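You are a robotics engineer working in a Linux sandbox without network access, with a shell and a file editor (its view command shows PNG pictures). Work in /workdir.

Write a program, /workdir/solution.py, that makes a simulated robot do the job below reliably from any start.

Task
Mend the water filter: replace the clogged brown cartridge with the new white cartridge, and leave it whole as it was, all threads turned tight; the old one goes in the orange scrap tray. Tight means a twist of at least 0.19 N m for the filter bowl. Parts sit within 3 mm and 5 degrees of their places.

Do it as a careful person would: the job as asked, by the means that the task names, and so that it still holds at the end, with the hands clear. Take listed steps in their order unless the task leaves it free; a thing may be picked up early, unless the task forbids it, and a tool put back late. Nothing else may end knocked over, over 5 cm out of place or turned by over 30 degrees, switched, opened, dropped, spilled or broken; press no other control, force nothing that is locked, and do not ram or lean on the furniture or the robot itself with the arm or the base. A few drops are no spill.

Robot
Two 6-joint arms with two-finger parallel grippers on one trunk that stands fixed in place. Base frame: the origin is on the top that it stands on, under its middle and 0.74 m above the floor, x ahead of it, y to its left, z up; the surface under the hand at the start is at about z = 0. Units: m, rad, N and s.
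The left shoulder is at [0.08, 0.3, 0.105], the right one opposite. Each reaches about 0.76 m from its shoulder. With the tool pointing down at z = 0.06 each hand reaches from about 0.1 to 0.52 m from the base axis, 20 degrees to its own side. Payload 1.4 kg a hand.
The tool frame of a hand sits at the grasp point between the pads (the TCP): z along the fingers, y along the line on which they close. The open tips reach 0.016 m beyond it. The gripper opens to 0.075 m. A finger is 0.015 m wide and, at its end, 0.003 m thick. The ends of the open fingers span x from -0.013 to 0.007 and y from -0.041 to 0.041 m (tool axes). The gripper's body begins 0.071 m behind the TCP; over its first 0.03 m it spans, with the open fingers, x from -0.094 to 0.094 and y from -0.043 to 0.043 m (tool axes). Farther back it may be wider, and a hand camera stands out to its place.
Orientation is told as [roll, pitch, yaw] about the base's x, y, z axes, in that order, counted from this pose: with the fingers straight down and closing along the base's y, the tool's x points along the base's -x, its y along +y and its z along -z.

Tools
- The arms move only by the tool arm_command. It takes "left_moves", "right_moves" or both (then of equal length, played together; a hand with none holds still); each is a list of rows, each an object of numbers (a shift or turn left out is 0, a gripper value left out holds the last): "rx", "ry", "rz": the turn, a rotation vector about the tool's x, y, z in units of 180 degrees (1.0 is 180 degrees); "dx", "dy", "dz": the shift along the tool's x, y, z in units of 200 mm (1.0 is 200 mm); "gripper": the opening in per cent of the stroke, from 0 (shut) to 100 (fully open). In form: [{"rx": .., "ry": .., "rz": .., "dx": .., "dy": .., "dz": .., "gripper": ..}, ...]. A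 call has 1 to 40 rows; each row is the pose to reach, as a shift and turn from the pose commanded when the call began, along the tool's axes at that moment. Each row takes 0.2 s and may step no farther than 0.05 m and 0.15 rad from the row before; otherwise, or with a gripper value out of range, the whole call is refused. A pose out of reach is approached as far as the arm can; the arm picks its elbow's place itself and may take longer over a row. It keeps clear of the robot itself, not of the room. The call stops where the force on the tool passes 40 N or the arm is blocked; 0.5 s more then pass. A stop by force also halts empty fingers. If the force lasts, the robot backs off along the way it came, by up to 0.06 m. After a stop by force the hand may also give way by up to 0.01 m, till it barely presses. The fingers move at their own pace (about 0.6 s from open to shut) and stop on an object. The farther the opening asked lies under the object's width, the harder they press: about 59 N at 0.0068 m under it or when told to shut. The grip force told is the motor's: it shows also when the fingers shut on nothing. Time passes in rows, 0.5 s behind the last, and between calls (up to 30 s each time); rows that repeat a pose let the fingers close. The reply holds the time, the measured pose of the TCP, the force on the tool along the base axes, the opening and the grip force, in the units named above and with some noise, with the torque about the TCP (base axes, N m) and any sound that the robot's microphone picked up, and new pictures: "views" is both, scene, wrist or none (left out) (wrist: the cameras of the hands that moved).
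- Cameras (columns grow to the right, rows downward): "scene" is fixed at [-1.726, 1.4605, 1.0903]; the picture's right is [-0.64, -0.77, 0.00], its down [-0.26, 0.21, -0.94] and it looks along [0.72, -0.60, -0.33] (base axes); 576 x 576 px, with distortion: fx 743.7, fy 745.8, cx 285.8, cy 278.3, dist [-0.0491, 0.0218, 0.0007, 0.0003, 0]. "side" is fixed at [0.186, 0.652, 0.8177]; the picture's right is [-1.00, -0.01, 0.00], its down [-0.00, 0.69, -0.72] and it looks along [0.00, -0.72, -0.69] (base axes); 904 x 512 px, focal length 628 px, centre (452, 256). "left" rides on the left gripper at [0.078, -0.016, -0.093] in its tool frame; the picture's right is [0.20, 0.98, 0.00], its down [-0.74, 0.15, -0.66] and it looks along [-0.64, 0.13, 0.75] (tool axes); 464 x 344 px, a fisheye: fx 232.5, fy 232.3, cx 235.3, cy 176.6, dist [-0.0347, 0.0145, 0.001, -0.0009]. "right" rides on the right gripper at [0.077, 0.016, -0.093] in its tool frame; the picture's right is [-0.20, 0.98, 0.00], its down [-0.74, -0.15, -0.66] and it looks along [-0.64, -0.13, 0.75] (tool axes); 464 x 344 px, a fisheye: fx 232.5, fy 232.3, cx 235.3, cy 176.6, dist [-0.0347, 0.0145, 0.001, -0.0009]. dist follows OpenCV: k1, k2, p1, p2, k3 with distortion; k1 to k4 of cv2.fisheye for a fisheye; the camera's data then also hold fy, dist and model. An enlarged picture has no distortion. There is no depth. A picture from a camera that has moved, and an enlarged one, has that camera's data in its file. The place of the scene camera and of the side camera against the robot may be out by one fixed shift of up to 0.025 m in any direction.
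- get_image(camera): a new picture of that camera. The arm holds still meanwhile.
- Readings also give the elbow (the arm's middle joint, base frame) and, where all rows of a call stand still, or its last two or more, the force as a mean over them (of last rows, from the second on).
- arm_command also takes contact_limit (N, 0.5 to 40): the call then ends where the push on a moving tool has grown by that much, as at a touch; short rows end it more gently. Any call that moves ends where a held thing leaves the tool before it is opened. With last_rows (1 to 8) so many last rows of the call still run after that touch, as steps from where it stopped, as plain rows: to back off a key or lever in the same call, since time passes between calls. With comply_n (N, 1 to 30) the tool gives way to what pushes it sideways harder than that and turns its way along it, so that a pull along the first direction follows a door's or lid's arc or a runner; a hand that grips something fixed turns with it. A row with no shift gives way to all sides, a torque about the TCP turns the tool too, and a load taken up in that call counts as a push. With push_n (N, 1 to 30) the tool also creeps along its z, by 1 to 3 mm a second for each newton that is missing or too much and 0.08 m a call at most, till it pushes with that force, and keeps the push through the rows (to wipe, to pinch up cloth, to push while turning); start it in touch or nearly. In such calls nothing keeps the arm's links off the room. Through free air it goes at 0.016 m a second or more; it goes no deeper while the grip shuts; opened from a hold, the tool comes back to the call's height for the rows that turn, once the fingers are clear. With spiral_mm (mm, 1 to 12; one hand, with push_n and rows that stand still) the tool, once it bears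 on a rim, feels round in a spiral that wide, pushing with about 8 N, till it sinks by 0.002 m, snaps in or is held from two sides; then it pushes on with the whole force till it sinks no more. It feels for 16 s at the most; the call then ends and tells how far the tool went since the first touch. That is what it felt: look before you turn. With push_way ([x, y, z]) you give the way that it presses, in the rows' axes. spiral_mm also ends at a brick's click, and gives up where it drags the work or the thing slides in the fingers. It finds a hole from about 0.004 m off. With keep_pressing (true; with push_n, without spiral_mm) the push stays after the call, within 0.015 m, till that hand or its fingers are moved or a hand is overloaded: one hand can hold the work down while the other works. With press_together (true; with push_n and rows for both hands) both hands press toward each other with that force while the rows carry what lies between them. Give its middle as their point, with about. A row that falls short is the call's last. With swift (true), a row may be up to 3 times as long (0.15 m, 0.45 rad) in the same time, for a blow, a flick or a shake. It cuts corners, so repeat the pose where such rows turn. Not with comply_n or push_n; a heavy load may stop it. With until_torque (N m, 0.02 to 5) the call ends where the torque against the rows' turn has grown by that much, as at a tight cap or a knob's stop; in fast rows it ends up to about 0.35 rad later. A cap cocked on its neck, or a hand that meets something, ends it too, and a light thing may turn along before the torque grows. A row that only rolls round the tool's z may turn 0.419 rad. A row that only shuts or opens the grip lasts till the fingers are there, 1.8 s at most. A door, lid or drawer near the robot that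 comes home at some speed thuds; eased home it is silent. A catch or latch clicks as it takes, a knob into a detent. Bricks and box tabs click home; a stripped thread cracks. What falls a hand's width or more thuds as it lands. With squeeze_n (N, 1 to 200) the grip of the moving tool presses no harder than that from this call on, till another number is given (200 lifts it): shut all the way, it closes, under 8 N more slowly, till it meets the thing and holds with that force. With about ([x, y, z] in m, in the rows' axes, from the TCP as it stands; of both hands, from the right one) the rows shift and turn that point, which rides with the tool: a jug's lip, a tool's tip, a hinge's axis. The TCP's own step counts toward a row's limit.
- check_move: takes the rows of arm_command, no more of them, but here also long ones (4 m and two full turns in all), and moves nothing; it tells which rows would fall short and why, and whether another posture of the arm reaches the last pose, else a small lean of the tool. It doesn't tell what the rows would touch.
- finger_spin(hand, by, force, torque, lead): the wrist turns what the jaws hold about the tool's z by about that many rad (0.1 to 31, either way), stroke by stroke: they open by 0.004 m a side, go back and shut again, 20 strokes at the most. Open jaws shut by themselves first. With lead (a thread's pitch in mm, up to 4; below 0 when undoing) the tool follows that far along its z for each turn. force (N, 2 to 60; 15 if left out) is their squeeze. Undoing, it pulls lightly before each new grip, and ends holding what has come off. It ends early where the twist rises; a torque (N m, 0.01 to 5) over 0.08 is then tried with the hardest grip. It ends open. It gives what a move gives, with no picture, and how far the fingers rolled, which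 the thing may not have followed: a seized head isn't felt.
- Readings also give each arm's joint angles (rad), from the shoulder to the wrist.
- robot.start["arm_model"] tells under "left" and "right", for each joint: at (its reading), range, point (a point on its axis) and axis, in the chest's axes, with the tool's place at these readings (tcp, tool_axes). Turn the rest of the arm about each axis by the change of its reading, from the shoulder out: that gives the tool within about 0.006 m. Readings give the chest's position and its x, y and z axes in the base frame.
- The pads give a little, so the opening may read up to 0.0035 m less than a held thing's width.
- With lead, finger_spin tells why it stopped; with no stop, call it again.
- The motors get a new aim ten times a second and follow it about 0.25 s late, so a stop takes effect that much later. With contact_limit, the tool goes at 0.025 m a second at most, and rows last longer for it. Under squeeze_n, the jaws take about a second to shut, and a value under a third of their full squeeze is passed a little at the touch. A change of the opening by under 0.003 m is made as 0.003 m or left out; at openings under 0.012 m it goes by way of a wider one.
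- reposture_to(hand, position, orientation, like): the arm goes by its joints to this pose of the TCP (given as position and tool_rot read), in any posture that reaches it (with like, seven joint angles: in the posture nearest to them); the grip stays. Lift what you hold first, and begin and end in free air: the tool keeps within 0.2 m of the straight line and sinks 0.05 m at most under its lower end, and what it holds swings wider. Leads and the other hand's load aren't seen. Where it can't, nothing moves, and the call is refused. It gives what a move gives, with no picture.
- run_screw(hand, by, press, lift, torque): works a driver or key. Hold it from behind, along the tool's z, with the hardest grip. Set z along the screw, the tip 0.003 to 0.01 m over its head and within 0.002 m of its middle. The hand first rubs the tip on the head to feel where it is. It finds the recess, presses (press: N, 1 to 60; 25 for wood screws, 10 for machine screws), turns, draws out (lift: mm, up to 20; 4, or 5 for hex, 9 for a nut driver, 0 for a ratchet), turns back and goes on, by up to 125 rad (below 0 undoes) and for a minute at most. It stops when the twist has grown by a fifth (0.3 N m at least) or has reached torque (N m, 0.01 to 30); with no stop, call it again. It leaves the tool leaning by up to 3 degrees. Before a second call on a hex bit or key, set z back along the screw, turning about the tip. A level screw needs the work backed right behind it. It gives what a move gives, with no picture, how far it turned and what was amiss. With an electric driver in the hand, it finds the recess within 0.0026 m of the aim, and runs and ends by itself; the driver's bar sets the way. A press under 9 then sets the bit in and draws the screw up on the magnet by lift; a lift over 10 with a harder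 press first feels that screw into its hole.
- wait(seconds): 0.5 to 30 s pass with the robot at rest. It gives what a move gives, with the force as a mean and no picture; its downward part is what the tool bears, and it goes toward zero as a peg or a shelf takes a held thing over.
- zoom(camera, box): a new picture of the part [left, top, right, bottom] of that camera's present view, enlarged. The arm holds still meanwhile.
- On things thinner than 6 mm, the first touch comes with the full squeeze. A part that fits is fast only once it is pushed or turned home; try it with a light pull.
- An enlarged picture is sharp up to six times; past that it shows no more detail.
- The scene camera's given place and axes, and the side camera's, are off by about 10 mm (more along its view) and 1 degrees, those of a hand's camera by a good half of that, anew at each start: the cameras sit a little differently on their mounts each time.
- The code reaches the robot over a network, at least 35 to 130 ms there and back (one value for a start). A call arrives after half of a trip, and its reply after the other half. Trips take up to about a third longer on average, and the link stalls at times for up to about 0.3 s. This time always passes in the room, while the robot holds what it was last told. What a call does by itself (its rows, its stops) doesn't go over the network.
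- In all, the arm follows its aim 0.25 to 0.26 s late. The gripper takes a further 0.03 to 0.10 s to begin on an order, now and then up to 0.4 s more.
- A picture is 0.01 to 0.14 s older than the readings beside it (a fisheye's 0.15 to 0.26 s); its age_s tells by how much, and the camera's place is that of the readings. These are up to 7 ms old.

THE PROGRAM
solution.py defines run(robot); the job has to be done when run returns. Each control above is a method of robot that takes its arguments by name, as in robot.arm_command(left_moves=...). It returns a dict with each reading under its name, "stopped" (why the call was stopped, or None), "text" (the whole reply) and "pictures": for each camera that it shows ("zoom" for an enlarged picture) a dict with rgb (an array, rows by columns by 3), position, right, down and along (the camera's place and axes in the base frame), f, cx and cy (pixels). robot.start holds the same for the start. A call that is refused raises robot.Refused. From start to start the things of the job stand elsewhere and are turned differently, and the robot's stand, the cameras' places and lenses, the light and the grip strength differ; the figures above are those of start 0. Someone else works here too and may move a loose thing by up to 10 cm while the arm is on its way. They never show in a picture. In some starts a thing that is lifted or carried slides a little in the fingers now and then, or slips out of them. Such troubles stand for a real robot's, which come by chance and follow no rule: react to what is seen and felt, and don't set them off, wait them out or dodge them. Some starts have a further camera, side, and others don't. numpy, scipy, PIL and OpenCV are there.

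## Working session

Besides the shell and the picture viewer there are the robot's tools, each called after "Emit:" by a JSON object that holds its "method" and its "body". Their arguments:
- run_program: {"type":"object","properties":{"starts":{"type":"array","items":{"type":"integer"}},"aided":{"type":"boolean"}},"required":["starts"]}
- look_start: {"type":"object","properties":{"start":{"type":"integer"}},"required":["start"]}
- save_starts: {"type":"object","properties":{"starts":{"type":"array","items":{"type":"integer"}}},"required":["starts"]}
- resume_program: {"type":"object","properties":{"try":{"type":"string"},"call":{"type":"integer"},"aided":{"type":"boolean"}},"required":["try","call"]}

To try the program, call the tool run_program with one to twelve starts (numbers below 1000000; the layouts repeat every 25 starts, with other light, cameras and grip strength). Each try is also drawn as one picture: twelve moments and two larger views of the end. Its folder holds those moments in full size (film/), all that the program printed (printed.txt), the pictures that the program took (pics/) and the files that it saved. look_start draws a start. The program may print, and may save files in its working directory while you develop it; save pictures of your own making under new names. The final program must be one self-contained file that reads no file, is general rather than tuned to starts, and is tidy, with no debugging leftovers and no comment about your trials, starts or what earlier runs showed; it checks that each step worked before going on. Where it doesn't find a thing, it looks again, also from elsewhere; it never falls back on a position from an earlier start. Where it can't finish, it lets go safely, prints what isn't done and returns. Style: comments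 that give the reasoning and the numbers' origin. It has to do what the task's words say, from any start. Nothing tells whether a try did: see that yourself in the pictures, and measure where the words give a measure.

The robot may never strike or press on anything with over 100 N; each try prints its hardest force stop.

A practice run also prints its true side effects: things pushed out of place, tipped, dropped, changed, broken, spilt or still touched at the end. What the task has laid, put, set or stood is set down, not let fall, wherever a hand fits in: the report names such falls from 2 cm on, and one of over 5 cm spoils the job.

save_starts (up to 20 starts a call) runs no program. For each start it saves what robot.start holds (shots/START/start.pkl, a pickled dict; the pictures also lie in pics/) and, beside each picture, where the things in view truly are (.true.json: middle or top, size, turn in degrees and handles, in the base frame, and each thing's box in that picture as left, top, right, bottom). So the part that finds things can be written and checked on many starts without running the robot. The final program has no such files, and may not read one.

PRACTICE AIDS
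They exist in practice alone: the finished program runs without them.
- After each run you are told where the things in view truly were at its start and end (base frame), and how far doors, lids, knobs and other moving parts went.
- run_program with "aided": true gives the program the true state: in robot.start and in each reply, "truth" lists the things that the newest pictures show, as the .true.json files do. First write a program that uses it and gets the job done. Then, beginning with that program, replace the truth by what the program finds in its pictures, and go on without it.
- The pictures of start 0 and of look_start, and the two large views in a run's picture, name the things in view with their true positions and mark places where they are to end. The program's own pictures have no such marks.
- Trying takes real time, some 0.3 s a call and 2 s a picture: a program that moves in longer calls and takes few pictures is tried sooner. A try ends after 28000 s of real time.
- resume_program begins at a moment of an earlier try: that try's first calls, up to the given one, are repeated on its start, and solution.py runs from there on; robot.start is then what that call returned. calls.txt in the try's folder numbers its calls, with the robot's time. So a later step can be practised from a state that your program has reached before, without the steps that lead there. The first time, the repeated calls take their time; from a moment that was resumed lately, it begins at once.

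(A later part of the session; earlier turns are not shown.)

```bash
cd /workdir && cat src/p7.py
```

```text
# ----------------------------------------------------------------- the job

class Moved(Trouble):
    """A thing isn't where the plan had it, so the plan is made anew."""


SQUEEZE = 30  # N, for carrying and for the knob, round which the fingers then slip before 1.1 N m
# Over the thread's last 30 degrees the twist rises to about 0.33 N m, then the bowl meets its seat.
# 0.19 N m is asked, and the arm's friction adds up to 0.15 to the reading.
TIGHT = 0.42

MAX_STEPS = 80  # the job takes 17 to 21 if all goes well
MAX_FAILURES, MAX_REPLANS = 5, 8  # in a row

# Where each hand looks from: (turn of the arm toward the middle, roll of the hand, reach).
FIRST_LOOKS = [(0, 100), (55, 100), (55, -100), (0, -100), (-55, -100), (-55, 100)]
FURTHER_LOOKS = [(-28, 70, 0.32), (28, 70, 0.32), (80, 40), (80, -100), (28, -70, 0.32), (-28, -70, 0.32), (-70, 0)]


class Job:
    """Keeps track of where every part is, and picks each step from that. So a failed step can be taken up again."""

    def __init__(self, robot):
        self.robot, self.room = robot, fixtures()
        self.arms = [Arm(robot, side, self.room) for side in ("left", "right")]
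        self.arms[0].other, self.arms[1].other = self.arms[::-1]
        self.filter, self.tray, self.leaflet = Pile(CLOGGED), Tray(), Leaflet()
        self.piles = [self.filter, Pile([WHITE])]  # all that stands; a held pile is with its arm
        self.filter.loose, self.screwed = 0.0, True
        self.places = None  # where the table is bare
        self.room_to_press = 1.8 * ENOUGH  # with less, the white cartridge is moved into the open first
        self.astray, self.vanished = set(), []  # things that have to be looked for, and parts that weren't found
        self.replans = self.failures = 0  # how often the present step has been planned anew, and has failed
        self.drift = np.zeros(3)  # how far the readings stray from the true arc in a stroke on the knob

    # ------------------------------------------------------------ seeing

    def place(self, thing, pose):
        thing.pose = pose
        self.room[thing] = thing.body()
        self.astray.discard(thing)

    def forget(self, pile):
        self.piles.remove(pile)
        self.astray.discard(pile)
        del self.room[pile]

    def mislay(self, pile, over):
        """Notes that a pile has fallen from about that point."""
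        self.piles.append(pile)
        self.place(pile, (over * [1, 1, 0], LEVEL))
        self.astray.add(pile)

    def pile_of(self, part):
        return next((pile for pile in self.piles if part in pile.parts), None)

    def look(self, arm, at=None):
        picture = self.robot.get_image(camera=arm.side)["pictures"][arm.side]
        if arm.camera is arm.given_camera:
            measure_mount(arm, picture)
        view = View(arm, picture)
        arm.pose = view.tool
        view.screens = [(pile.shape(), pile.pose) for pile in self.piles if at and pile not in {at} | self.astray]
        return view

    def survey(self):
        """Lifts both hands over everything, measures the cameras' mounts and finds the things."""
        for arm in self.arms:
            measure_mount(arm, self.robot.start["pictures"][arm.side])
        if play({arm: rise(arm) for arm in self.arms}):
            raise Trouble("a hand was stopped as it rose")
        feet = np.array([arm.foot[:2] for arm in self.arms])
        # Until the table is known, anything may stand on it that is as tall as the leaflet.
        self.room["unseen"] = lambda X: np.maximum(X[..., 2] - 0.27,
                                                   0.2 - norm(X[..., None, :2] - feet, axis=-1).min(-1))
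        views, missing = [], [self.leaflet, self.tray, *self.piles]
        for looks in (FIRST_LOOKS, FURTHER_LOOKS):
            for arm in self.arms:
                views += self.tour(arm, looks)
                learn_table(arm, [view for view in views if view.arm is arm])
            for thing in missing:
                thing.pose = place_in(views, thing)
            missing = [thing for thing in missing if not thing.pose]
            if not missing:
                break
        if missing or any(arm.camera is arm.given_camera for arm in self.arms):
            raise Trouble(f"the {missing[0].name} wasn't found" if missing else "a camera doesn't show its fingers")
        del self.room["unseen"]
        self.room["wall"] = wall_behind(self.filter.pose, self.leaflet.pose)
        self.places = bare_table(views)
        for thing in (self.leaflet, self.tray, *self.piles):
            self.place(thing, thing.pose)

    def tour(self, arm, looks):
        for look in looks:
            try:
                arm.travel(arm.look_pose(*look))
            except Blocked:
                continue
            yield self.look(arm)
        self.rest(arm)

    def seek(self, thing):
        """Looks from high up, with each hand that is free to roll, for a thing that has been moved or has fallen."""
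        cells = norm(GRID - thing.pose[0], axis=-1) < 0.4
        for known in (self.tray, *self.piles):
            if known not in self.astray:
                cells &= known.body()(GRID + 0.01 * UP) > 0.018
        for looks, arm in itertools.product((FIRST_LOOKS, FURTHER_LOOKS), self.arms):
            if arm.held and arm.held.parts != [LOWER_MESH]:
                continue
            if not arm.other.held:
                self.rest(arm.other)
            views = list(self.tour(arm, looks))
            if thing.parts == UPPER_PARTS and place_in(views, Pile(UPPER_PARTS[:2]), cells):  # the fall parted them
                self.mislay(Pile(thing.parts[2:]), thing.pose[0])
                del thing.parts[2:]
            pose = place_in(views, thing, cells)
            if pose:
                return self.place(thing, pose)
        if thing.parts != [BROWN]:
            raise Trouble(f"the {thing.name} is nowhere to be seen")
        # Its colour hides it in the tray. Wherever it is, the filter can be mended without it.
        self.forget(thing)
        self.vanished += thing.parts

    def find(self, arm, thing, leeway=0.025):
        """The first close look at a thing: its pose as this arm's readings have it here.

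        The plan holds if the thing is within the leeway. That grows with each new plan,
        since the two arms may disagree for good, by up to 0.05.
        """
        view = self.look(arm, thing)
        if arm.held:
            self.measure_load(view)
        sight = first_sight(view, thing)
        if sight.match < thing.least_match:
            found = search(view, thing, norm(GRID - thing.pose[0], axis=-1) < 0.16)
            if not found and thing is self.filter:  # it is bolted down, so it takes another view
                raise Trouble("the filter can't be made out")
            if not found:
                self.astray.add(thing)
                raise Moved(f"the {thing.name} isn't in sight")
            sight = found[0][1]
        planned = thing.pose[0]
        self.place(thing, levelled(view, sight.pose))
        if norm(thing.pose[0] - planned) > leeway + 0.01 * self.replans:
            raise Moved(f"the {thing.name} stands {norm(thing.pose[0] - planned):.3f} m from where it was seen")
        return sight.pose

    def follow(self, view, thing, seen):
        """A thing's pose after a short move, in which the readings drift by a few mm."""
        for scale in (1, 3):
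            sight = view.fit(thing.shape(), seen, scale * likely(0.003, 0.012), thing.pivot)
            if sight.match > thing.least_match - 0.07:
                return sight.pose
        raise Moved(f"the {thing.name} was lost from sight")

    def measure_load(self, view, needed=True):
        """Updates how the load sits in the hand, as it may slide. The pads keep it in the middle and square."""
        held = view.arm.held
        pinch = (PINCH - held.pose[0]) @ held.pose[1]

        def fit(parts, slid, spread, swivel):
            up = held.level(parts[0]) - slid
            return view.fit(Pile(parts).shape(), compose(view.tool, raised(held.pose, up)),
                            likely([spread, 0.0007, spread], [0.015, swivel, 0.015], view.tool[1]), pinch - up * UP)

        near, wider = fit(held.parts, 0, 0.0015, 0.02), fit(held.parts, 0, 0.006, 0.12)
        guesses = [(wider if wider.match > near.match + 0.06 else near, held.parts, 0)]
        if guesses[0][0].match < 0.6:  # a true fit mostly gives more, a false one under 0.45
            for slid in np.arange(0.012, held.top - pinch[2], 0.011):
                guesses.append((fit(held.parts, slid, 0.006, 0.2), held.parts, slid))
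                if held.parts == UPPER_PARTS and slid > 0.02:  # the pads have left the mesh, so the resin may be gone
                    guesses.append((fit(UPPER_PARTS[2:], slid, 0.006, 0.2), UPPER_PARTS[2:], slid))
        sight, parts, _ = max(guesses, key=lambda guess: guess[0].match - 0.1 * (guess[2] > 0))
        if sight.match < 0.48:
            if needed:
                raise Trouble(f"the {held.name} can't be made out in the hand")
            return
        fallen = held.parts[:-len(parts)]
        held.parts, held.pose = list(parts), compose(inverse(view.tool), sight.pose)
        view.screens.append((held.screen(), sight.pose))
        if fallen:
            self.mislay(Pile(fallen), sight.pose[0])
            raise Moved(f"the {fallen[0].name} has slipped out")

    # ---------------------------------------------------------- deciding

    def next_parts(self):
        """What to take next, or None when all is in place."""
        old, new, mesh = self.pile_of(BROWN), self.pile_of(WHITE), self.pile_of(LOWER_MESH)
        first = next((part for part in (BOWL, RESIN) if old and part in old.parts), None)
        if not first and mesh is not new:
            room = max(self.prospect(arm, [LOWER_MESH], PRESS) for arm in self.pressers())
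            first = WHITE if room < self.room_to_press else None  # to where the mesh can be pressed on
        first = first or (BROWN if old else LOWER_MESH if mesh is not new else self.wanted())
        return first and self.pile_of(first).parts[self.pile_of(first).parts.index(first):]

    def wanted(self):
        return next((part for part in MENDED if part not in self.filter.parts), None)

    def pressers(self):
        """The arms that had best press the mesh on: they get at it, and the other can scrap what hangs on it."""
        pile = self.pile_of(LOWER_MESH)
        parts = [part for part in pile.parts if part in (BROWN, LOWER_MESH)]
        able = [arm for arm in self.arms
                if BROWN not in parts or self.prospect(arm.other, [BROWN], FROM_BELOW) > ENOUGH]
        near = [arm for arm in able if access(arm, pile, pile.foot_of(parts[0]), parts, holds(parts)[0])[0] > ENOUGH]
        return near or able or self.arms

    def destination(self, parts):
        """Where parts belong just now; None means anywhere on the table."""
        if BROWN in parts:
            return self.tray if len(parts) == 1 else HANDS if len(parts) == 2 else None
        if parts == [LOWER_MESH]:
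            return self.pile_of(WHITE)
        due = parts[0] is self.wanted() and parts != [WHITE] and BROWN not in self.filter.parts
        return self.filter if due else None

    def prospect(self, arm, parts, hold):
        """The clearance with which an arm with this hold can bring parts to where they belong."""
        target = self.destination(parts)
        if hold.tilt != STRAIGHT and (target is HANDS or parts == [LOWER_MESH]):
            return -1.0
        if target is HANDS:
            return min(self.prospect(arm.other, [BROWN], FROM_BELOW), self.prospect(arm, [LOWER_MESH], PRESS))
        return access(arm, target, seat_on(target, parts), parts, hold)[0] if target else AMPLE

    def free_place(self, arm, parts, hold):
        """A place on the table for parts, out of the way, from which they can go on. Returns it with a yaw."""
        places = self.places * [1, 1, 0]
        bodies = [body for key, body in self.room.items() if key != "table"] + [hand.base for hand in self.arms]
        space = np.min([self.places[:, 2]] + [body(places + 0.005 * UP) for body in bodies], 0)
        # The hands come at each thing from their arms' side.
        lanes = [rod(hand.foot, thing.pose[0], 0)(places) for hand in self.arms for thing in (self.tray, *self.piles)]
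        merit = 2 * space.clip(0, 0.08) + np.min(lanes, 0).clip(0, 0.15) - 0.1 * norm(places - [0.25, 0, 0], axis=1)
        merit += space.clip(0.08, 0.12)
        usable = (space > Pile(parts).reach + 0.022) & (norm(places - arm.foot, axis=1) < 0.6)
        if parts == [WHITE]:  # it stays there to have the mesh pressed on
            onward = [(hand, WHITE.height, [LOWER_MESH], PRESS) for hand in self.pressers()]
        else:
            onward = [(hand, 0, parts, way) for hand in self.arms for way in holds(parts)
                      if self.destination(parts) and self.prospect(hand, parts, way) > ENOUGH]
        best, choice = ENOUGH / 2, None
        for place in places[usable][np.argsort(-merit[usable])]:
            clear, yaw = access(arm, "place", place, parts, hold)
            if onward and clear > best:
                clear = min(clear, max(access(hand, "place", place + z * UP, *how)[0] for hand, z, *how in onward))
            if clear > best:
                best, choice = clear, (place, yaw)
            if best > AMPLE - 0.005:
                break
        if not choice:
            raise Trouble(f"there is no free place for the {parts[0].name}")
        return choice

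    def step(self):
        """Does the next thing. Returns True once the filter is whole and tight."""
        loaded = sorted((arm for arm in self.arms if arm.held), key=lambda arm: BROWN not in arm.held.parts)
        if loaded:
            return self.deliver(loaded[0])
        parts = self.next_parts()
        if not parts:
            self.tighten()
            return True
        return self.unscrew() if self.screwed else self.fetch(parts)

    def fetch(self, parts):
        """Takes parts with an arm that can also deliver them, or else with one that can bring them nearer."""
        pile, choices = self.pile_of(parts[0]), []
        for arm in self.arms:
            for rank, hold in enumerate(holds(parts)):
                clear, yaw = access(arm, pile, pile.foot_of(parts[0]), parts, hold)
                if clear > -ENOUGH / 2:
                    both = min(clear, self.prospect(arm, parts, hold))
                    choices.append(((both > ENOUGH, (both if both > ENOUGH else clear) - 0.002 * rank), arm, hold, yaw))
        if not choices:
            raise Trouble(f"neither hand gets at the {parts[0].name}")
        self.take(pile, parts, *max(choices, key=lambda choice: choice[0])[1:])

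    def deliver(self, arm):
        parts, hold = arm.held.parts, arm.hold
        target = self.destination(parts)
        regrip = (self.failures > 1 or arm.slide() > 0.015) and target is not self.tray
        if not target or regrip or self.prospect(arm, parts, hold) < ENOUGH / 2:
            return self.set_aside(arm)
        if target is HANDS:
            return self.pull_apart(arm)
        yaw = access(arm, target, seat_on(target, parts), parts, hold)[1]
        return self.scrap(arm, yaw) if target is self.tray else self.stack(arm, target, yaw)
```

```bash
cd /workdir && cat src/p2.py && cat dev/q11.py
```

```text
# --------------------------------------------------------------- obstacles
# An obstacle is a function that gives each point's distance from it.

def post(centre, radius, top):
    def distance(X):
        out, over = norm(X[..., :2] - centre[:2], axis=-1) - radius, X[..., 2] - top
        return np.hypot(np.maximum(out, 0), np.maximum(over, 0)) + np.minimum(np.maximum(out, over), 0)
    return distance


def convex(pose, faces):
    """A body bounded by faces (normal, offset) in its own axes."""
    normals = np.array([n for n, _ in faces], float)
    offsets = np.array([d for _, d in faces])
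    return lambda X: ((X - pose[0]) @ pose[1] @ normals.T - offsets).max(-1)


def block(pose, half_x, half_y, top):
    def distance(X):
        local = (X - pose[0]) @ pose[1]
        beyond = np.concatenate([abs(local[..., :2]), local[..., 2:]], -1) - [half_x, half_y, top]
        return norm(np.maximum(beyond, 0), axis=-1) + np.minimum(beyond.max(-1), 0)
    return distance


def rod(a, b, radius):
    def distance(X):
        along = ((X - a) * (b - a)).sum(-1) / ((b - a)**2).sum(-1)
        return norm(X - a - np.clip(along, 0, 1)[..., None] * (b - a), axis=-1) - radius
    return distance


def balls(centres, radii):
    return lambda X: (cdist(X.reshape(-1, 3), centres) - radii).min(-1).reshape(X.shape[:-1])


def fixtures():
    """The table and the robot's own mast, which leans back from a round foot at the origin."""
    return {"table": lambda X: X[..., 2],
            "mast foot": post(np.zeros(3), 0.04, 0.085),
            "mast": rod(np.array([0.01, 0, 0.06]), np.array([-0.145, 0, 0.6]), 0.021)}


# The hand as balls (x, y, z, radius) in tool axes, sized from pictures of it and from
# the robot's description. A finger's y counts from its inner face.
FINGER_BALLS = np.array([[1, 2, 10, 7], [-6, 4, -8, 12], [-22, 6, -24, 12], [0, 10, -32, 14],
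                         [-42, 12, -46, 17], [-2, 15, -55, 18], [-70, 12, -66, 15]]) / 1000
PALM_BALLS = np.array([[x, y, -89, 18] for x in (-78, -44, -10) for y in (-32, 0, 32)]
                      + [[-44, 0, -125, 36], [30, 0, -100, 12], [55, 0, -100, 12]]) / 1000
CAMERA_BALL = np.array([0.087, 0.018, -0.11, 0.02])  # on the right hand; mirrored on the left


# -------------------------------------------------------------------- arms

FULL_OPENING = 0.075
OUT_OF_REACH = "out of reach"  # the robot's words for a row that fell short
DRAG = np.array([0.13, 0.16, 0.13, 0.5, 0.45, 0.5]) * DEG  # two thirds of the lag that friction gives each joint
LEVER = np.array([0.3, 0.3, 0.3, 0.24, 0.17, 0.12])  # about how far the hand moves per radian of each joint


def camera_pose(picture):
    axes = np.transpose([picture[name] for name in ("right", "down", "along")])
    return np.array(picture["position"], float), Rotation.from_matrix(axes).as_matrix()


class Arm:
    """One arm: its readings, its shape, and moves that check their own outcome."""

    def __init__(self, robot, side, room):
        self.robot, self.side, self.room = robot, side, room
        self.mirror = np.array([1, 1 if side == "right" else -1, 1])
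        self.foot = np.array(robot.start["arm_model"][side]["point"][0]) * [1, 1, 0]
        self.base = block((self.foot, LEVEL), 0.032, 0.105, 0.056)  # as check_move has it
        self.other = None
        self.held = None  # the pile in the fingers, with its pose in tool axes
        self.hold = self.stance = None  # how it was taken, and how it seemed to lean as it stood
        self.way_out = None  # where to draw back to while the hand is at work on something
        self.rest = self.look_pose(-30, 0, 0.3)  # with the elbow over the foot, out of the other hand's way
        self.failed = []  # joint angles at which something went wrong
        self.table_tint = None
        self.note(robot.start)
        # The camera's pose in tool axes, as the robot gives it and as measured.
        self.given_camera = self.camera = compose(inverse(self.pose), camera_pose(robot.start["pictures"][side]))
        self.aim = self.pose  # the commanded pose; the soft joints rest a few mm off it

    def note(self, reply):
        def read(name):
            return np.array(reply[f"{self.side}_{name}"], float)
        self.pose = read("position"), Rotation.from_euler("xyz", read("tool_rot")).as_matrix() @ DOWN
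        self.force, self.torque, self.gap = read("ft_force"), read("torque"), float(read("finger_gap"))

    def misses(self, pile):
        """Whether the fingers have shut too far to be holding a pile."""
        return self.gap < 2 * pile.reach - 0.012

    def underside(self):
        """The pose, in tool axes, of the side on which the load is set down: the one that faces from the palm."""
        return self.held.pose if self.held.pose[1][2, 2] < 0 else compose(self.held.pose, UPSIDE_DOWN)

    def slide(self):
        """How far the load has slid down since it was taken."""
        p, R = self.underside()
        return (PINCH - p) @ R[:, 2] - self.hold.height

    def azimuth(self, point):
        return bearing(point - self.foot)

    def body(self, p, R, opening=None):
        """Balls that cover the arm at these poses: 13 for the links, then palm, fingers and load.

        With an opening, the hand is taken to be empty and that far open.
        """
        _, room, (shoulder, elbow, knuckle, wrist, back) = solve_arm(self.foot, p, R)
        links = [shoulder + (elbow - shoulder) * t for t in np.linspace(0, 1, 6)]
        links += [elbow + (knuckle - elbow) * t for t in np.linspace(0.2, 1, 5)] + [wrist, wrist - 0.06 * back]
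        radii = [0.05] + [0.035] * 4 + [0.045] + [0.03] * 4 + [0.04, 0.036, 0.036]
        finger = FINGER_BALLS + [0, (opening or self.gap) / 2, 0, 0]
        hand = np.vstack([PALM_BALLS, CAMERA_BALL * [*self.mirror, 1], finger, finger * [1, -1, 1, 1]]
                         + ([self.held.balls()] if self.held and not opening else []))
        centres = p[..., None, :] + hand[:, :3] @ np.swapaxes(R, -1, -2)
        return np.concatenate([np.stack(links, -2), centres], -2), np.r_[radii, hand[:, 3]], room

    def clearance(self, p, R, target=None, opening=None):
        """Least distance from anything at each pose; the end of a joint's range counts as near.

        With a target, the poses are those of some later work on it: the hand may meet
        it, the fingers may come near the table, and the other arm will be at rest.
        """
        centres, radii, room = self.body(p, R, opening)
        hand, fingers = 13, 14 + len(PALM_BALLS)
        other = self.other.body(*self.other.rest, FULL_OPENING) if target else self.other.body(*self.other.pose)
        other[1][5] = 0.09  # the robot's own guard keeps this far from an elbow
        obstacles = {**self.room, "arm": balls(*other[:2]), "its base": self.other.base}
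        least = 0.15 * (room - 0.03)
        for key, distance in obstacles.items():
            part = slice(1, hand if key is target else fingers if target and key == "table" else None)
            least = np.minimum(least, (distance(centres[..., part, :]) - radii[part]).min(-1))
        for own in (self.base, rod(centres[..., :1, :], centres[..., 5:6, :], 0.036)):
            least = np.minimum(least, (own(centres[..., hand:, :]) - radii[hand:]).min(-1))
        return least

    def look_pose(self, inward, roll, reach=0.26):
        """A pose high over everything: the leaflet is 0.265 m tall, and z = 0.33 needs this much tilt."""
        azimuth, roll = np.array([inward, roll]) * self.mirror[1] * DEG
        return self.foot + reach * heading(azimuth) + 0.33 * UP, leaning(azimuth, 52 * DEG) @ yawed(roll)

    def rows(self, poses, gripper=None):
        rows, last = [], np.zeros(3)
        for pose in poses:
            shift, turn = compose(inverse(self.aim), pose)
            turn = rotvec(turn)
            # Past half a turn the vector has to go on growing, or the wrist would go back the other way.
            long_way = turn * (1 - 2 * np.pi / (norm(turn) + 1e-9))
            last = min(turn, long_way, key=lambda v: norm(v - last) + 1e-6 * norm(v))
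            row = dict(zip(("dx", "dy", "dz", "rx", "ry", "rz"), np.r_[shift / 0.2, last / np.pi].tolist()))
            rows.append(row if gripper is None else dict(row, gripper=gripper))
        return rows

    def play(self, poses, gripper=None, **options):
        return play({self: poses}, gripper, **options)

    def reaches(self, poses):
        """Asks the robot, whose guard knows its shape better. The first rows may lead out of a tight spot."""
        picks = np.unique(np.linspace(min(2, len(poses) - 1), len(poses) - 1, 40).astype(int))
        reply = self.robot.check_move(**{self.side + "_moves": self.rows([poses[k] for k in picks])})
        return "every row is in reach" in reply["text"]

    def line(self, pose, step=0.02, start=None):
        start = start or self.aim
        size = max(norm(pose[0] - start[0]), 0.2 * norm(rotvec(pose[1] @ start[1].T)))
        return between(start, pose, max(1, int(np.ceil(size / step))))

    def joints(self, pose):
        return solve_arm(self.foot, *pose)[0]

    def nudge(self, pose, step=0.01):
        """A short move in free air that allows for friction, so that the reading ends on pose.

        Any lag beyond friction's comes from a load or from a stop. Counting the aim anew leaves it in place.
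        """
        now, goal = self.joints(self.pose), self.joints(pose)
        lag = np.clip(self.joints(self.aim) - now, -1.5 * DRAG, 1.5 * DRAG)
        self.aim = tool_at(self.foot, now + lag)
        lead = np.clip(lag + 3 * (goal - now), np.minimum(lag, -DRAG), np.maximum(lag, DRAG))
        aim = tool_at(self.foot, goal + lead)
        return self.play(self.line(aim, step) + [aim])

    def glide(self, pose, step=0.01):
        """Like nudge, where a stop means that something is in the way."""
        stopped = self.nudge(pose, step)
        if stopped:
            raise Trouble(f"the {self.side} hand was stopped: {stopped}")

    def back_out(self):
        """Draws back from the work, as far as the joints allow."""
        way_out, self.way_out = self.way_out, None
        stopped = self.nudge(way_out)
        if stopped and stopped != OUT_OF_REACH:
            raise Trouble(f"the {self.side} hand was stopped as it drew back: {stopped}")

    def grip(self, opening, squeeze=200):
        self.play([self.aim], float(np.clip(opening / FULL_OPENING, 0, 1) * 100), squeeze_n=squeeze)

    def lean(self, R):
        """How far the load leans with the tool at these orientations."""
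        return np.arccos(abs(R[..., 2, :] @ self.held.pose[1][:, 2]).clip(0, 1)) if self.held else 0

    def route(self, goal, margin, steepest, seed):
        """Poses from here to goal, along a roadmap of straight moves of the joints that favours open space."""
        rng, count = np.random.default_rng(seed), 500 * (seed + 1)
        ends = np.array([self.joints(self.aim), self.joints(goal)])
        azimuth = rng.uniform(ends[:, 0].min() - 0.5, ends[:, 0].max() + 0.5, count)
        p = self.foot + rng.uniform(0.14, 0.38, (count, 1)) * heading(azimuth) + rng.uniform(0.1, 0.38, (count, 1)) * UP
        yaw = azimuth + rng.normal(0, 0.8, count)
        if steepest < 30 * DEG:
            R = yawed(yaw - bearing(goal[1][:, 1]) + np.pi / 2) @ goal[1]
        else:
            R = leaning(yaw, rng.uniform(0, 90 * DEG, count)) @ yawed(rng.normal(0, 0.6, count))
        free = (self.clearance(p, R) > 0.025) & (self.lean(R) < steepest)
        spread = solve_arm(self.foot, p, R)[0][free][:60 * (seed + 1)]
        near = np.repeat(ends, 80, 0) + rng.normal(size=(160, 6)) * rng.uniform(0.05, 0.3, (160, 1))

        def clearance(q):
            p, R = tool_at(self.foot, q)
            return np.where(self.lean(R) < steepest, self.clearance(p, R), -1)

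        def toll(clear):
            return 1 + (np.maximum(0.05 - clear, 0) / 0.012)**2

        near = near[np.argsort(-clearance(near).reshape(2, 80))[:, :12] + [[0], [80]]].reshape(-1, 6)
        nodes = np.vstack([ends, near, spread])
        least = min(margin, clearance(ends).min() - 0.002)
        length = norm((nodes[:, None] - nodes) * LEVER, axis=-1) + 1e-6
        cost, checked = length + 0.03, set()  # what a move costs at least, until it has been checked
        while True:
            total, previous = dijkstra(np.where(np.isfinite(cost), cost, 0), indices=1, return_predecessors=True)
            if not np.isfinite(total[0]):
                return None
            chain = [0]
            while chain[-1] != 1:
                chain.append(previous[chain[-1]])
            unchecked = [move for move in zip(chain, chain[1:]) if move not in checked]
            if not unchecked:
                break
            for i, j in unchecked:
                clear = clearance(np.linspace(nodes[i], nodes[j], int(length[i, j] / 0.015) + 2))
                cost[i, j] = cost[j, i] = (0.03 + length[i, j] * toll(clear).mean()) if clear.min() > least else np.inf
                checked |= {(i, j), (j, i)}
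        q = np.vstack([np.linspace(nodes[i], nodes[j], int(length[i, j] / 0.004) + 2)[1:]
                       for i, j in zip(chain, chain[1:])])
        poses = [self.aim]
        for pose in zip(*tool_at(self.foot, q)):
            if len(self.line(pose, 0.022, poses[-1])) > 1:
                poses.append(pose)
        return poses[1:] + self.line(goal, 0.022, poses[-1])

    def travel(self, goal):
        """Takes a way that leaves room for the readings' error and keeps a load level, if there is one."""
        level = max(self.lean(self.aim[1]), self.lean(goal[1])) + 15 * DEG if self.held else np.pi
        steep = level if self.held and CARBON in self.held.parts else np.pi  # it stands loose on its mesh
        for seed, (margin, steepest) in enumerate([(0.024, level), (0.012, level), (0.012, steep), (0.012, steep)]):
            poses = self.route(goal, margin, steepest, seed)
            if poses and self.reaches(poses):
                stopped = self.play(poses + [goal])
                if stopped:
                    raise Trouble(f"the {self.side} arm was stopped on its way: {stopped}")
                return
        self.failed.append(self.joints(goal))
        raise Blocked(f"the {self.side} arm finds no clear way")


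def play(moves, gripper=None, **options):
    """Plays lists of poses on one or both arms. Returns why the robot stopped or fell short, or None."""
    count, robot = max(len(poses) for poses in moves.values()), next(iter(moves)).robot
    for first in range(0, count, 40):
        picks = range(first, min(first + 40, count))
        parts = {arm: [poses[min(k, len(poses) - 1)] for k in picks] for arm, poses in moves.items()}
        reply = robot.arm_command(**{arm.side + "_moves": arm.rows(poses, gripper) for arm, poses in parts.items()},
                                  **options)
        stopped = reply["stopped"] or (OUT_OF_REACH if OUT_OF_REACH in reply["text"] else None)
        for arm, poses in parts.items():
            arm.note(reply)
            arm.other.note(reply)
            arm.aim = arm.pose if stopped else poses[-1]
        if stopped:
            return stopped
    return None


def rise(arm):
    """Poses from the start up to looking height, before anything is known of the table.

    The hand tilts late, unless its reach asks for it sooner, and its camera keeps over one
    spot. So it sweeps little space that it didn't fill at the start.
    """
    p, R = arm.aim
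    azimuth, camera = arm.azimuth(p), CAMERA_BALL[:3] * [1, 0, 1]
    poses, spot = [arm.aim], p + R @ camera
    for z in np.linspace(p[2], 0.33, 16)[1:]:
        tilts = np.linspace(np.interp(z, [0.17, 0.33], [0, 50]), 60, 40) * DEG
        turned = rot(-np.outer(tilts, heading(azimuth + np.pi / 2))) @ R
        places = (spot - turned @ camera) * [1, 1, 0] + z * UP
        k = np.argmax(solve_arm(arm.foot, places, turned)[1] > 0.06)
        poses += arm.line((places[k], turned[k]), 0.025, poses[-1])
    return poses[1:]
# parting decisions with a mesh in the load
import glob,re,sys,numpy as np
R=[]
for f in sorted(sum((glob.glob(f'/workdir/runs/{r}_*/dev.txt') for r in sys.argv[1:]),[])):
    L=[re.sub(' +',' ',l) for l in open(f)]
    for i,l in enumerate(L):
        if '> parting' in l and '+low' in l:
            j=next(k for k in range(i,len(L)) if '< parting' in L[k] or 'TROUBLE' in L[k])
            F=[tuple(map(float,re.search(r'fit (\S+) L(\S+)',x).groups())) for x in L[i+1:j] if ' fit ' in x]
            who=l.split()[-1]; tr=re.search(who[:3]+r'\w\(-?\d+ -?\d+ (\d+)',L[i-1]); onbase='filter' in l
            if not onbase and len(F)==4: F=F[:2]+[(0,0)]+F[2:]
            if len(F)!=5: continue
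            e=[(m-.45)*n for m,n in F]
            R.append((who,onbase,e[1]+e[2]-e[3]-e[4],f[14:-8],tr and tr.group(1),L[j].split()[-1],F,e[1]+e[2]-e[0]))
for key in sorted({r[:2] for r in R}):
    S=sorted([r for r in R if r[:2]==key],key=lambda r:r[2]); print(key,len(S),'median margin %.3f'%np.median([r[2] for r in S]))
    for r in S[:9]: print('  %.3f'%r[2],*r[3:7])
    print('  stayed(mesh only) top matches',sorted(round(r[6][4][0],2) for r in S)[-8:],' came lowest',sorted(round(r[6][1][0],2) for r in S)[:8])
```

```bash
cd /workdir && cat src/p3.py src/p4.py
```

```text
# ------------------------------------------------------------------ shapes

class Shape:
    """The outline of a thing about its own z axis.

    Drums and open tubes (radius, bottom, top) hide what is behind them. Rings (radius, z), the
    two flanks of walls (radius, bottom, top) and straight lines (from, to) show as edges. So do
    the sides (from, to, height) of a plate: by their foot if they face the eye, else by their top.
    """

    def __init__(self, drums=(), rings=(), walls=(), lines=(), tubes=(), sides=()):
        self.drums, self.rings, self.walls = list(drums), list(rings), list(walls)
        self.lines, self.tubes, self.sides = list(lines), list(tubes), list(sides)

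    def __add__(self, other):
        return Shape(**{kind: items + vars(other)[kind] for kind, items in vars(self).items()})

    def raised(self, by):
        drums, walls, tubes = ([(radius, bottom + by, top + by) for radius, bottom, top in items]
                               for items in (self.drums, self.walls, self.tubes))
        return Shape(drums, [(radius, z + by) for radius, z in self.rings], walls,
                     [(a + by * UP, b + by * UP) for a, b in self.lines], tubes,
                     [(a + by * UP, b + by * UP, height) for a, b, height in self.sides])

    def edges(self, eye, step):
        """Points about step apart on the edges that show from eye, and the edges' directions there."""
        points, tangents, lines = [], [], list(self.lines)
        for radius, z in self.rings:
            ring = circle(radius, z, int(2 * np.pi * radius / step) + 6)
            points.append(ring)
            tangents.append(np.cross(UP, ring) / radius)
        for radius, bottom, top in self.walls:
            flank = np.arccos(min(radius / norm(eye[:2]), 1))
            for side in radius * heading(bearing(eye) + np.array([flank, -flank])):
                lines.append((side + bottom * UP, side + top * UP))
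        for a, b, height in self.sides:
            lines.append(np.array([a, b]) + height * UP * (np.cross(b - a, UP) @ (eye - a) < 0))
        for a, b in lines:
            n = int(norm(b - a) / step) + 1
            points.append(a + np.outer((np.arange(n) + 0.5) / n, b - a))
            tangents.append(np.tile((b - a) / norm(b - a), (n, 1)))
        points, tangents = np.vstack(points), np.vstack(tangents)
        shown = ~self.hides(points, eye)
        return points[shown], tangents[shown]

    def hides(self, points, eye):
        way, hidden = eye - points + 1e-9, np.zeros(len(points), bool)
        a, b, c = ((u[:, :2] * v[:, :2]).sum(1) for u, v in ((way, way), (points, way), (points, points)))
        for k, (radius, bottom, top) in enumerate(self.drums + self.tubes):  # each shrunk, not to hide its own edges
            root = np.sqrt(np.maximum(b * b - a * (c - (radius - 2e-4)**2), 0))
            near, far = (-root - b) / a, (root - b) / a
            caps = np.sort([(z - points[:, 2]) / way[:, 2] for z in (bottom + 1e-4, top - 1e-4)], 0).clip(0, 1)
            through = (k >= len(self.drums)) & (near < caps[0]) & (caps[1] < far)
            hidden |= (np.minimum(far, caps[1]) > np.maximum(near, caps[0])) & ~through
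        return hidden


def drum(radius, bottom, top):
    return Shape([(radius, bottom, top)], [(radius, bottom), (radius, top)], [(radius, bottom, top)])


def polygon(corners, closed=True):
    corners = np.array(corners, float)
    return Shape(lines=list(zip(corners, np.roll(corners, -1, 0)))[:None if closed else -1])


def rectangle(half_x, half_y, z):
    return np.array([[half_x, half_y, z], [-half_x, half_y, z], [-half_x, -half_y, z], [half_x, -half_y, z]])


# The right hand at full opening (x, y, z in mm, tool axes; the left is its mirror image), measured
# from its camera's pictures: the finger edges that always show, and the corners of a finger and the palm.
FINGER_EDGES = np.array([
    [(5, 37.7, 16), (-3, 37.3, 14.5)], [(5, -38.3, 15.6), (-3, -37.6, 14.3)],
    [(-5.1, 36.9, 13), (-44.9, 39, -36.1)], [(-5, -37.2, 13), (-45.1, -38.1, -36)],
    [(5.9, 40.3, 15), (8.2, 43.9, -11.9)], [(6.2, -40.7, 15), (8, -43.5, -12)],
    [(7.5, 45, -14), (-4.9, 68, -41.5)], [(7.3, -44.9, -14), (-3, -69.7, -40.7)]]) / 1000
FINGER_CORNERS = np.array([(7, 36.5, 17), (-4, 36.5, 16), (7, 42, 17), (-57, 37.5, -48), (15, 37.5, -66),
                           (-4, 71, -41), (-12, 74, -50), (8, 62, -70), (-60, 58, -70)]) / 1000
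PALM_CORNERS = np.array(list(itertools.product((-96, 8), (-62, 62), (-68, -110)))) / 1000


# ------------------------------------------------------------------- views

Sight = namedtuple("Sight", "pose match length")  # match: the share of the edges, that long in all, that fit


def evidence(*sights):
    """The length of edge that fits beyond chance, which gives a match of 0.45. Rival readings of a picture go by it."""
    return sum((sight.match - 0.45) * sight.length for sight in sights)


class View:
    """A hand camera's picture, placed by the arm's readings and the camera's measured mount."""

    def __init__(self, arm, picture):
        self.arm, self.rgb = arm, picture["rgb"]
        self.tool = compose(camera_pose(picture), inverse(arm.given_camera))
        self.eye, self.axes = compose(self.tool, arm.camera)
        self.focal = np.array([picture["f"], picture.get("fy", picture["f"])])
        self.centre, self.lens = np.array([picture["cx"], picture["cy"]]), np.r_[1, picture["dist"][:4]]
        finger = FINGER_CORNERS - [0, (FULL_OPENING - arm.gap) / 2, 0]
        self.hand = [ConvexHull(corners).equations for corners in (finger, finger * [1, -1, 1], PALM_CORNERS)]
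        self.screens = []  # (shape, pose) of whatever else stands in the way
        # Logarithms make edges and colours the same in light and shade. Colour edges count double.
        logs = np.log(self.rgb.astype(np.float32) + 25)
        self.soft = cv2.GaussianBlur(2 * logs - logs.mean(2, keepdims=True), (0, 0), 0.8)

    def project(self, X):
        local = (X - self.eye) @ self.axes
        off = norm(local[..., :2], axis=-1) + 1e-12
        angle = np.arctan2(off, local[..., 2])
        bent = angle * np.polyval(self.lens[::-1], np.minimum(angle**2, 2.5))
        return local[..., :2] * (bent / off)[..., None] * self.focal + self.centre

    def shows(self, X):
        """Which points are inside the picture, whose corners past 1.09 rad are black, and not hidden."""
        pixels = self.project(X)
        shown = ((pixels > 4) & (pixels < np.array(self.rgb.shape[1::-1]) - 5)).all(-1)
        shown &= norm((pixels - self.centre) / self.focal, axis=-1) < 1.07
        eye, local = ((Y - self.tool[0]) @ self.tool[1] for Y in (self.eye, X))
        for faces in self.hand:  # with a margin, or its strong edges would be taken for a faint one beside them
            rate = (local - eye) @ faces[:, :3].T
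            crossing = (0.0015 - faces[:, :3] @ eye - faces[:, 3]) / (rate + 1e-12)
            shown &= np.where(rate < 0, crossing, 0).max(-1) > np.where(rate < 0, np.inf, crossing).min(-1)
        for shape, (p, R) in self.screens:
            shown &= ~shape.hides((X - p) @ R, (self.eye - p) @ R)
        return shown

    def outline(self, shape, pose, pivot, step):
        """The shape's edges in the picture: pixels, normals, weights, and how they answer to its motion."""
        p, R = pose
        points, tangents = shape.edges((self.eye - p) @ R, step)
        X = p + points @ R.T
        shown = self.shows(X)
        X, tangents = X[shown], tangents[shown] @ R.T
        pixels = self.project(X)
        slopes = np.stack([(self.project(X + 1e-4 * axis) - pixels) / 1e-4 for axis in LEVEL], 2)
        along = np.einsum("nij,nj->ni", slopes, tangents)
        normals = along[:, ::-1] * [1, -1] / norm(along, axis=1)[:, None]
        across = np.einsum("ni,nij->nj", normals, slopes)
        weights = norm(along, axis=1) / norm(across, axis=1)  # an edge seen end-on counts for little
        return pixels, normals, weights, np.hstack([across, np.cross(X - p - R @ pivot, across)])

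    def contrast(self, pixels, normals, reach):
        """Edge strength across each point, out to reach pixels either way."""
        lines = pixels[:, None] + np.arange(-reach - 1, reach + 2)[:, None] * normals[:, None]
        total = 0
        for aside in (-2.5, -0.8, 0.8, 2.5):  # averaging along the edge mutes grain and speckle
            at = (lines + aside * (normals[:, ::-1] * [1, -1])[:, None]).astype(np.float32)
            total = total + cv2.remap(self.soft, at, None, cv2.INTER_LINEAR, borderMode=cv2.BORDER_REPLICATE)
        return norm(total[:, 2:] - total[:, :-2], axis=2) / 8

    def fit(self, shape, pose, spread, pivot=np.zeros(3), step=0.003):
        """Lays the shape on the picture's edges.

        The columns of spread are the likely errors of pose: a shift of pivot and a turn about it.
        """
        rng, moved, size = np.random.default_rng(0), np.zeros(spread.shape[1]), spread.shape[1]
        for stage, scale in enumerate((1, 0.3, 0, 0, 0, 0)):
            pixels, normals, weights, slopes = self.outline(shape, pose, pivot, step if scale else step / 2)
            if len(pixels) < 15:
                return Sight(pose, 0.0, 0.0)
            slopes, each = slopes @ spread, np.arange(len(pixels))
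            if scale:  # a random search over the whole spread, on edges that are blurred less and less
                scatter = scale * np.sqrt((slopes**2).sum(1).mean())
                reach = int(3.2 * scatter) + 5
                edges = self.contrast(pixels, normals, reach)
                edges /= edges + 0.05
                trials = rng.normal(size=(4000, size)) * scale
                for turn in range(7):
                    blur = max(1, scatter / 6 * 0.6**turn)
                    ridge = cv2.GaussianBlur(edges, (0, 1), blur) - cv2.GaussianBlur(edges, (0, 1), 3 * blur + 2)
                    ridge = np.pad(ridge / (ridge.std() + 1e-9), ((0, 0), (1, 1)))
                    at = np.rint(trials @ slopes.T).astype(int).clip(-reach - 1, reach + 1) + reach + 1
                    score = ridge[each, at] @ weights / weights.sum() - 0.015 * ((trials + moved)**2).sum(1)
                    best = trials[np.argsort(-score)[:40]]
                    jitter = rng.normal(size=(1000, size)) * rng.uniform(0.08, 0.4, (1000, 1)) * scale * 0.65**turn
                    trials = np.vstack([best, np.repeat(best, 25, 0) + jitter])
                change = best[0]
            else:  # then least squares on the nearest edge, with strays weighted down
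                reach = max(3, 7 - stage)
                edges, steps = self.contrast(pixels, normals, reach), np.arange(-reach, reach + 1)
                k = np.argmax(edges * np.exp(-0.5 * (steps / reach)**2), 1).clip(1, 2 * reach - 1)
                before, peak, after = (edges[each, k + d] for d in (-1, 0, 1))
                found = (peak >= np.maximum(before, after)) * weights * peak**2 / (peak**2 + 0.03**2)
                offsets = steps[k] + (0.5 * (before - after) / np.minimum(before - 2 * peak + after, -1e-6)).clip(-1, 1)
                change = np.zeros(size)
                for _ in range(5):
                    weighted = slopes.T * found / (1 + (offsets - slopes @ change)**2)**2 / 4
                    change = np.linalg.solve(weighted @ slopes + np.eye(size), weighted @ offsets - moved)
            moved, motion = moved + change, spread @ change
            R = rot(motion[3:]) @ pose[1]
            pose = pose[0] + motion[:3] + (pose[1] - R) @ pivot, R
        match = found @ (abs(offsets - slopes @ change) < 1.2) / weights.sum()
        return Sight(pose, float(match), float(weights.sum() * step / 2))

    def fit_widely(self, shape, pose, spread, pivot):
        """Drums also fit, less well, about 0.02 from their place. So a middling match is tried from all round."""
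        sights = [self.fit(shape, pose, spread, pivot)]
        if sights[0].match < 0.7:
            sights += [self.fit(shape, shifted(pose, by), spread, pivot) for by in 0.018 * np.vstack([LEVEL, -LEVEL])]
        return max(sights, key=evidence)


def likely(shift, turn, axes=LEVEL):
    """A spread for View.fit from standard errors along and about the given axes."""
    return np.kron(np.eye(2), axes) * np.r_[np.broadcast_to(shift, 3), np.broadcast_to(turn, 3)]


def first_sight(view, thing):
    """Fits a thing near its noted place. The readings lean by 2 to 6 degrees about the hand."""
    hand = compose(inverse(thing.pose), view.tool)[0]
    return view.fit_widely(thing.shape(), thing.pose, likely([0.012, 0.012, 0.007], [0.06, 0.06, 0.04]), hand)


def measure_mount(arm, picture):
    """The camera sits about 5 mm and 0.6 degrees off its given place; its own fingers show which way."""
    view = View(arm, picture)
    view.hand = []
    fingers = Shape(lines=FINGER_EDGES * arm.mirror)
    seen = view.fit(fingers, view.tool, likely(0.005, 0.01), arm.camera[0], 0.002)
    if seen.match > 0.75:
        arm.camera = compose(inverse(seen.pose), (view.eye, view.axes))


# ------------------------------------------------------------------ things
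# Sizes are measured from pictures. A thing's z starts at its underside.
# Each thing has a shape for View.fit, a pattern of (colour, points, weight) for scan,
# and a body for the arms to keep clear of.

Part = namedtuple("Part", "name radius height colour")
BASE = Part("base", 0.04, 0.042, "blue")
BROWN = Part("brown cartridge", 0.026, 0.025, "orange")
WHITE = Part("white cartridge", 0.026, 0.025, "white")
LOWER_MESH = Part("lower mesh", 0.0275, 0.01, "grey")
RESIN = Part("resin cartridge", 0.026, 0.025, "orange")
UPPER_MESH = Part("upper mesh", 0.0275, 0.01, "grey")
CARBON = Part("carbon cartridge", 0.026, 0.025, "grey")
STRAINER = Part("strainer", 0.0275, 0.0105, "green")
BOWL = Part("bowl", 0.034, 0.1455, "blue")
UPPER_PARTS = [RESIN, UPPER_MESH, CARBON, STRAINER]
CLOGGED = [BASE, BROWN, LOWER_MESH, *UPPER_PARTS, BOWL]
MENDED = [BASE, WHITE, LOWER_MESH, *UPPER_PARTS, BOWL]

SPIGOT = 0.007  # its height; it is 0.016 wide, with a 0.002 chamfer
BOWL_SEAT = 0.0345  # the tight bowl's rim over the table
BOWL_CAP = 0.1275  # the cap's top over the rim; the eight-sided knob stands on it
KNOB = 0.034  # across its flats
PITCH, THREAD = 0.002, 0.006  # the thread's pitch and length


def outline_of(part):
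    if part is BASE:
        neck = Shape([(0.029, 0.032, 0.04)], [(0.0293, 0.04)])
        plate = Shape(sides=[(a, b, 0.006) for a, b in polygon(rectangle(0.084, 0.0525, 0)).lines])
        return plate + drum(0.04, 0.006, 0.032) + neck
    if part is BOWL:  # clear between its blue collar and cap
        return Shape([(0.0335, 0, 0.012), (0.034, 0.1228, BOWL_CAP - 0.002), (0.017, BOWL_CAP, part.height)],
                     [(0.0306, 0.0117), (0.034, 0.1228), (0.0315, BOWL_CAP), (0.0176, part.height)],
                     [(0.0333, 0.012, 0.1228), (0.0176, BOWL_CAP, part.height)])
    return drum(part.radius, 0, part.height)


def border(half_x, half_y, z):
    corners = rectangle(half_x, half_y, z)
    return np.linspace(corners, np.roll(corners, -1, 0), 4, endpoint=False).reshape(-1, 3)


class Pile:
    """Parts that stand on one another: on the base, on the table or in a hand."""
    step = 0.003
    loose = THREAD  # how far a bowl on the base still has to be screwed down

    def __init__(self, parts, pose=None):
        self.parts, self.pose = list(parts), pose

    name = property(lambda self: "filter" if BASE in self.parts else self.parts[0].name)
    least_match = property(lambda self: 0.4 if BASE in self.parts else 0.5)  # the base's edges are blue on blue
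    turns = property(lambda self: np.arange(0, 180 if BASE in self.parts else 1, 15) * DEG)
    reach = property(lambda self: 0.085 if BASE in self.parts else max(part.radius for part in self.parts))
    top = property(lambda self: self.level(self.parts[-1]) + self.parts[-1].height)
    pivot = property(lambda self: self.top / 2 * UP)

    def level(self, part):
        if part is BOWL:
            return BOWL_SEAT + self.loose if BASE in self.parts else 0.0
        return sum(below.height for below in self.parts[:self.parts.index(part)])

    def foot_of(self, part):
        return self.pose[0] + self.level(part) * UP

    def shape(self):
        shape = sum((outline_of(part).raised(self.level(part)) for part in self.parts), Shape())
        if self.parts == [WHITE]:  # the shade round its foot makes it look this wide
            shape = drum(0.0265, 0, WHITE.height)
        if BOWL not in self.parts:
            return shape + Shape([(0.008, 0, 0.006)], [(0.004, SPIGOT)], [(0.008, 0, 0.005)]).raised(self.top)
        if BASE not in self.parts:
            return shape + Shape(rings=[(0.0335, 0)], walls=[(0.0335, 0, 0.012)])
        inside = Shape([(0.0275, BASE.height, 0.147)])  # seen through the bowl, its edges are too faint
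        return outline_of(BASE) + outline_of(BOWL).raised(self.level(BOWL)) + inside

    def screen(self):
        """What the pile hides when it is held. The bowl is clear but for its collar and its cap."""
        if BOWL in self.parts:
            return Shape([(0.035, 0.12, BOWL_CAP)], tubes=[(0.0345, -0.001, 0.013), (0.0295, -0.001, 0.013)])
        return Shape([(self.reach, 0, self.top)])

    def pattern(self):
        lid = self.parts[-1]
        top = circle(0.024, self.top - 0.02) if lid is BOWL else circle(0.017, self.top)
        if BASE in self.parts:
            return [(lid.colour, top, 0.4), ("blue", circle(0.032, 0.03), 0.2),
                    ("wood", border(0.07, 0.04, 0.006), -0.2), ("wood", border(0.1, 0.068, 0), 0.2)]
        return [(lid.colour, top, 0.6), ("wood", circle(self.reach + 0.017, min(self.top / 2, 0.012), 16), 0.4)]

    def body(self):
        centre = self.pose[0]
        pieces = [post(centre, 0.034, self.top - 0.018), post(centre, 0.018, self.top)] if BOWL in self.parts else [
            post(centre, 0.028, self.top), post(centre, 0.008, self.top + SPIGOT)]
        if BASE in self.parts:  # with its two pipe stubs and its plate
            pieces += [post(centre, 0.04, 0.034), block(self.pose, 0.067, 0.012, 0.032),
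                       block(self.pose, 0.084, 0.0525, 0.008)]
        return lambda X: np.minimum.reduce([piece(X) for piece in pieces])

    def balls(self):
        """The pile as an arm's load."""
        levels = np.linspace(0.005, self.top - 0.003, int(self.top / 0.035) + 2)
        centres = np.vstack([circle(self.reach - 0.006, z, 8) for z in levels])
        return np.c_[self.pose[0] + centres @ self.pose[1].T, np.full(len(centres), 0.009)]


def wall_behind(base, leaflet):
    """The base is bolted square to the table, 0.45 from its edge on the leaflet's side; there the wall rises."""
    back = base[1][:, 1] * np.sign((leaflet[0] - base[0]) @ base[1][:, 1])
    return lambda X: 0.45 - (X - base[0]) @ back


class Tray:
    name, parts, pose, step, least_match = "scrap tray", (), None, 0.003, 0.7
    turns, reach, floor, top = np.arange(0, 180, 10) * DEG, 0.08, 0.004, 0.028
    pivot = top * UP

    def shape(self):
        return polygon(rectangle(0.065, 0.055, self.top))

    def pattern(self):
        inside = np.vstack([border(0.056, 0.046, self.top), circle(0.025, self.top, 6)])
        return [("orange", inside, 0.6), ("orange", border(0.076, 0.066, self.top), -0.4)]

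    def body(self):
        return block(self.pose, 0.065, 0.055, self.top)


class Leaflet:
    """The instructions, a leaning board that is only in the way."""
    name, pose, step, least_match = "leaflet", None, 0.008, 0.75
    turns, pivot, reach = np.arange(0, 360, 8) * DEG, 0.1 * UP, 0.09
    corners = np.array([[-0.21, 0.028, 0.265], [-0.21, -0.097, 0], [0.21, -0.097, 0], [0.21, 0.028, 0.265]])

    def shape(self):
        return polygon(self.corners, closed=False)  # its top edge is lost against the wall

    def pattern(self):
        sides = np.linspace(self.corners[1:3], self.corners[::3], 9)[1:8:2] * [0.9, 1, 1]
        face = np.linspace(sides[:, 0], sides[:, 1], 9).reshape(-1, 3).round(4)
        before, beside = np.linspace([-0.2, -0.115, 0], [0.2, -0.115, 0], 9), rectangle(0.235, 0.015, 0) - [0, 0.085, 0]
        return [("print", face, 0.6), ("wood", np.vstack([before, beside]), 0.4)]

    def body(self):
        """A wedge, grown by 0.015 since it is only seen from afar."""
        front = np.array([0, -0.265, 0.125]) / 0.293
        back = np.array([0, 0.265, 0.069]) / 0.274
        faces = [(front, 0.088), (back, 0.094), ((1, 0, 0), 0.21), ((-1, 0, 0), 0.21), (UP, 0.265), ((0, -1, 0), 0.097)]
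        return convex(self.pose, [(normal, offset + 0.015) for normal, offset in faces])
```

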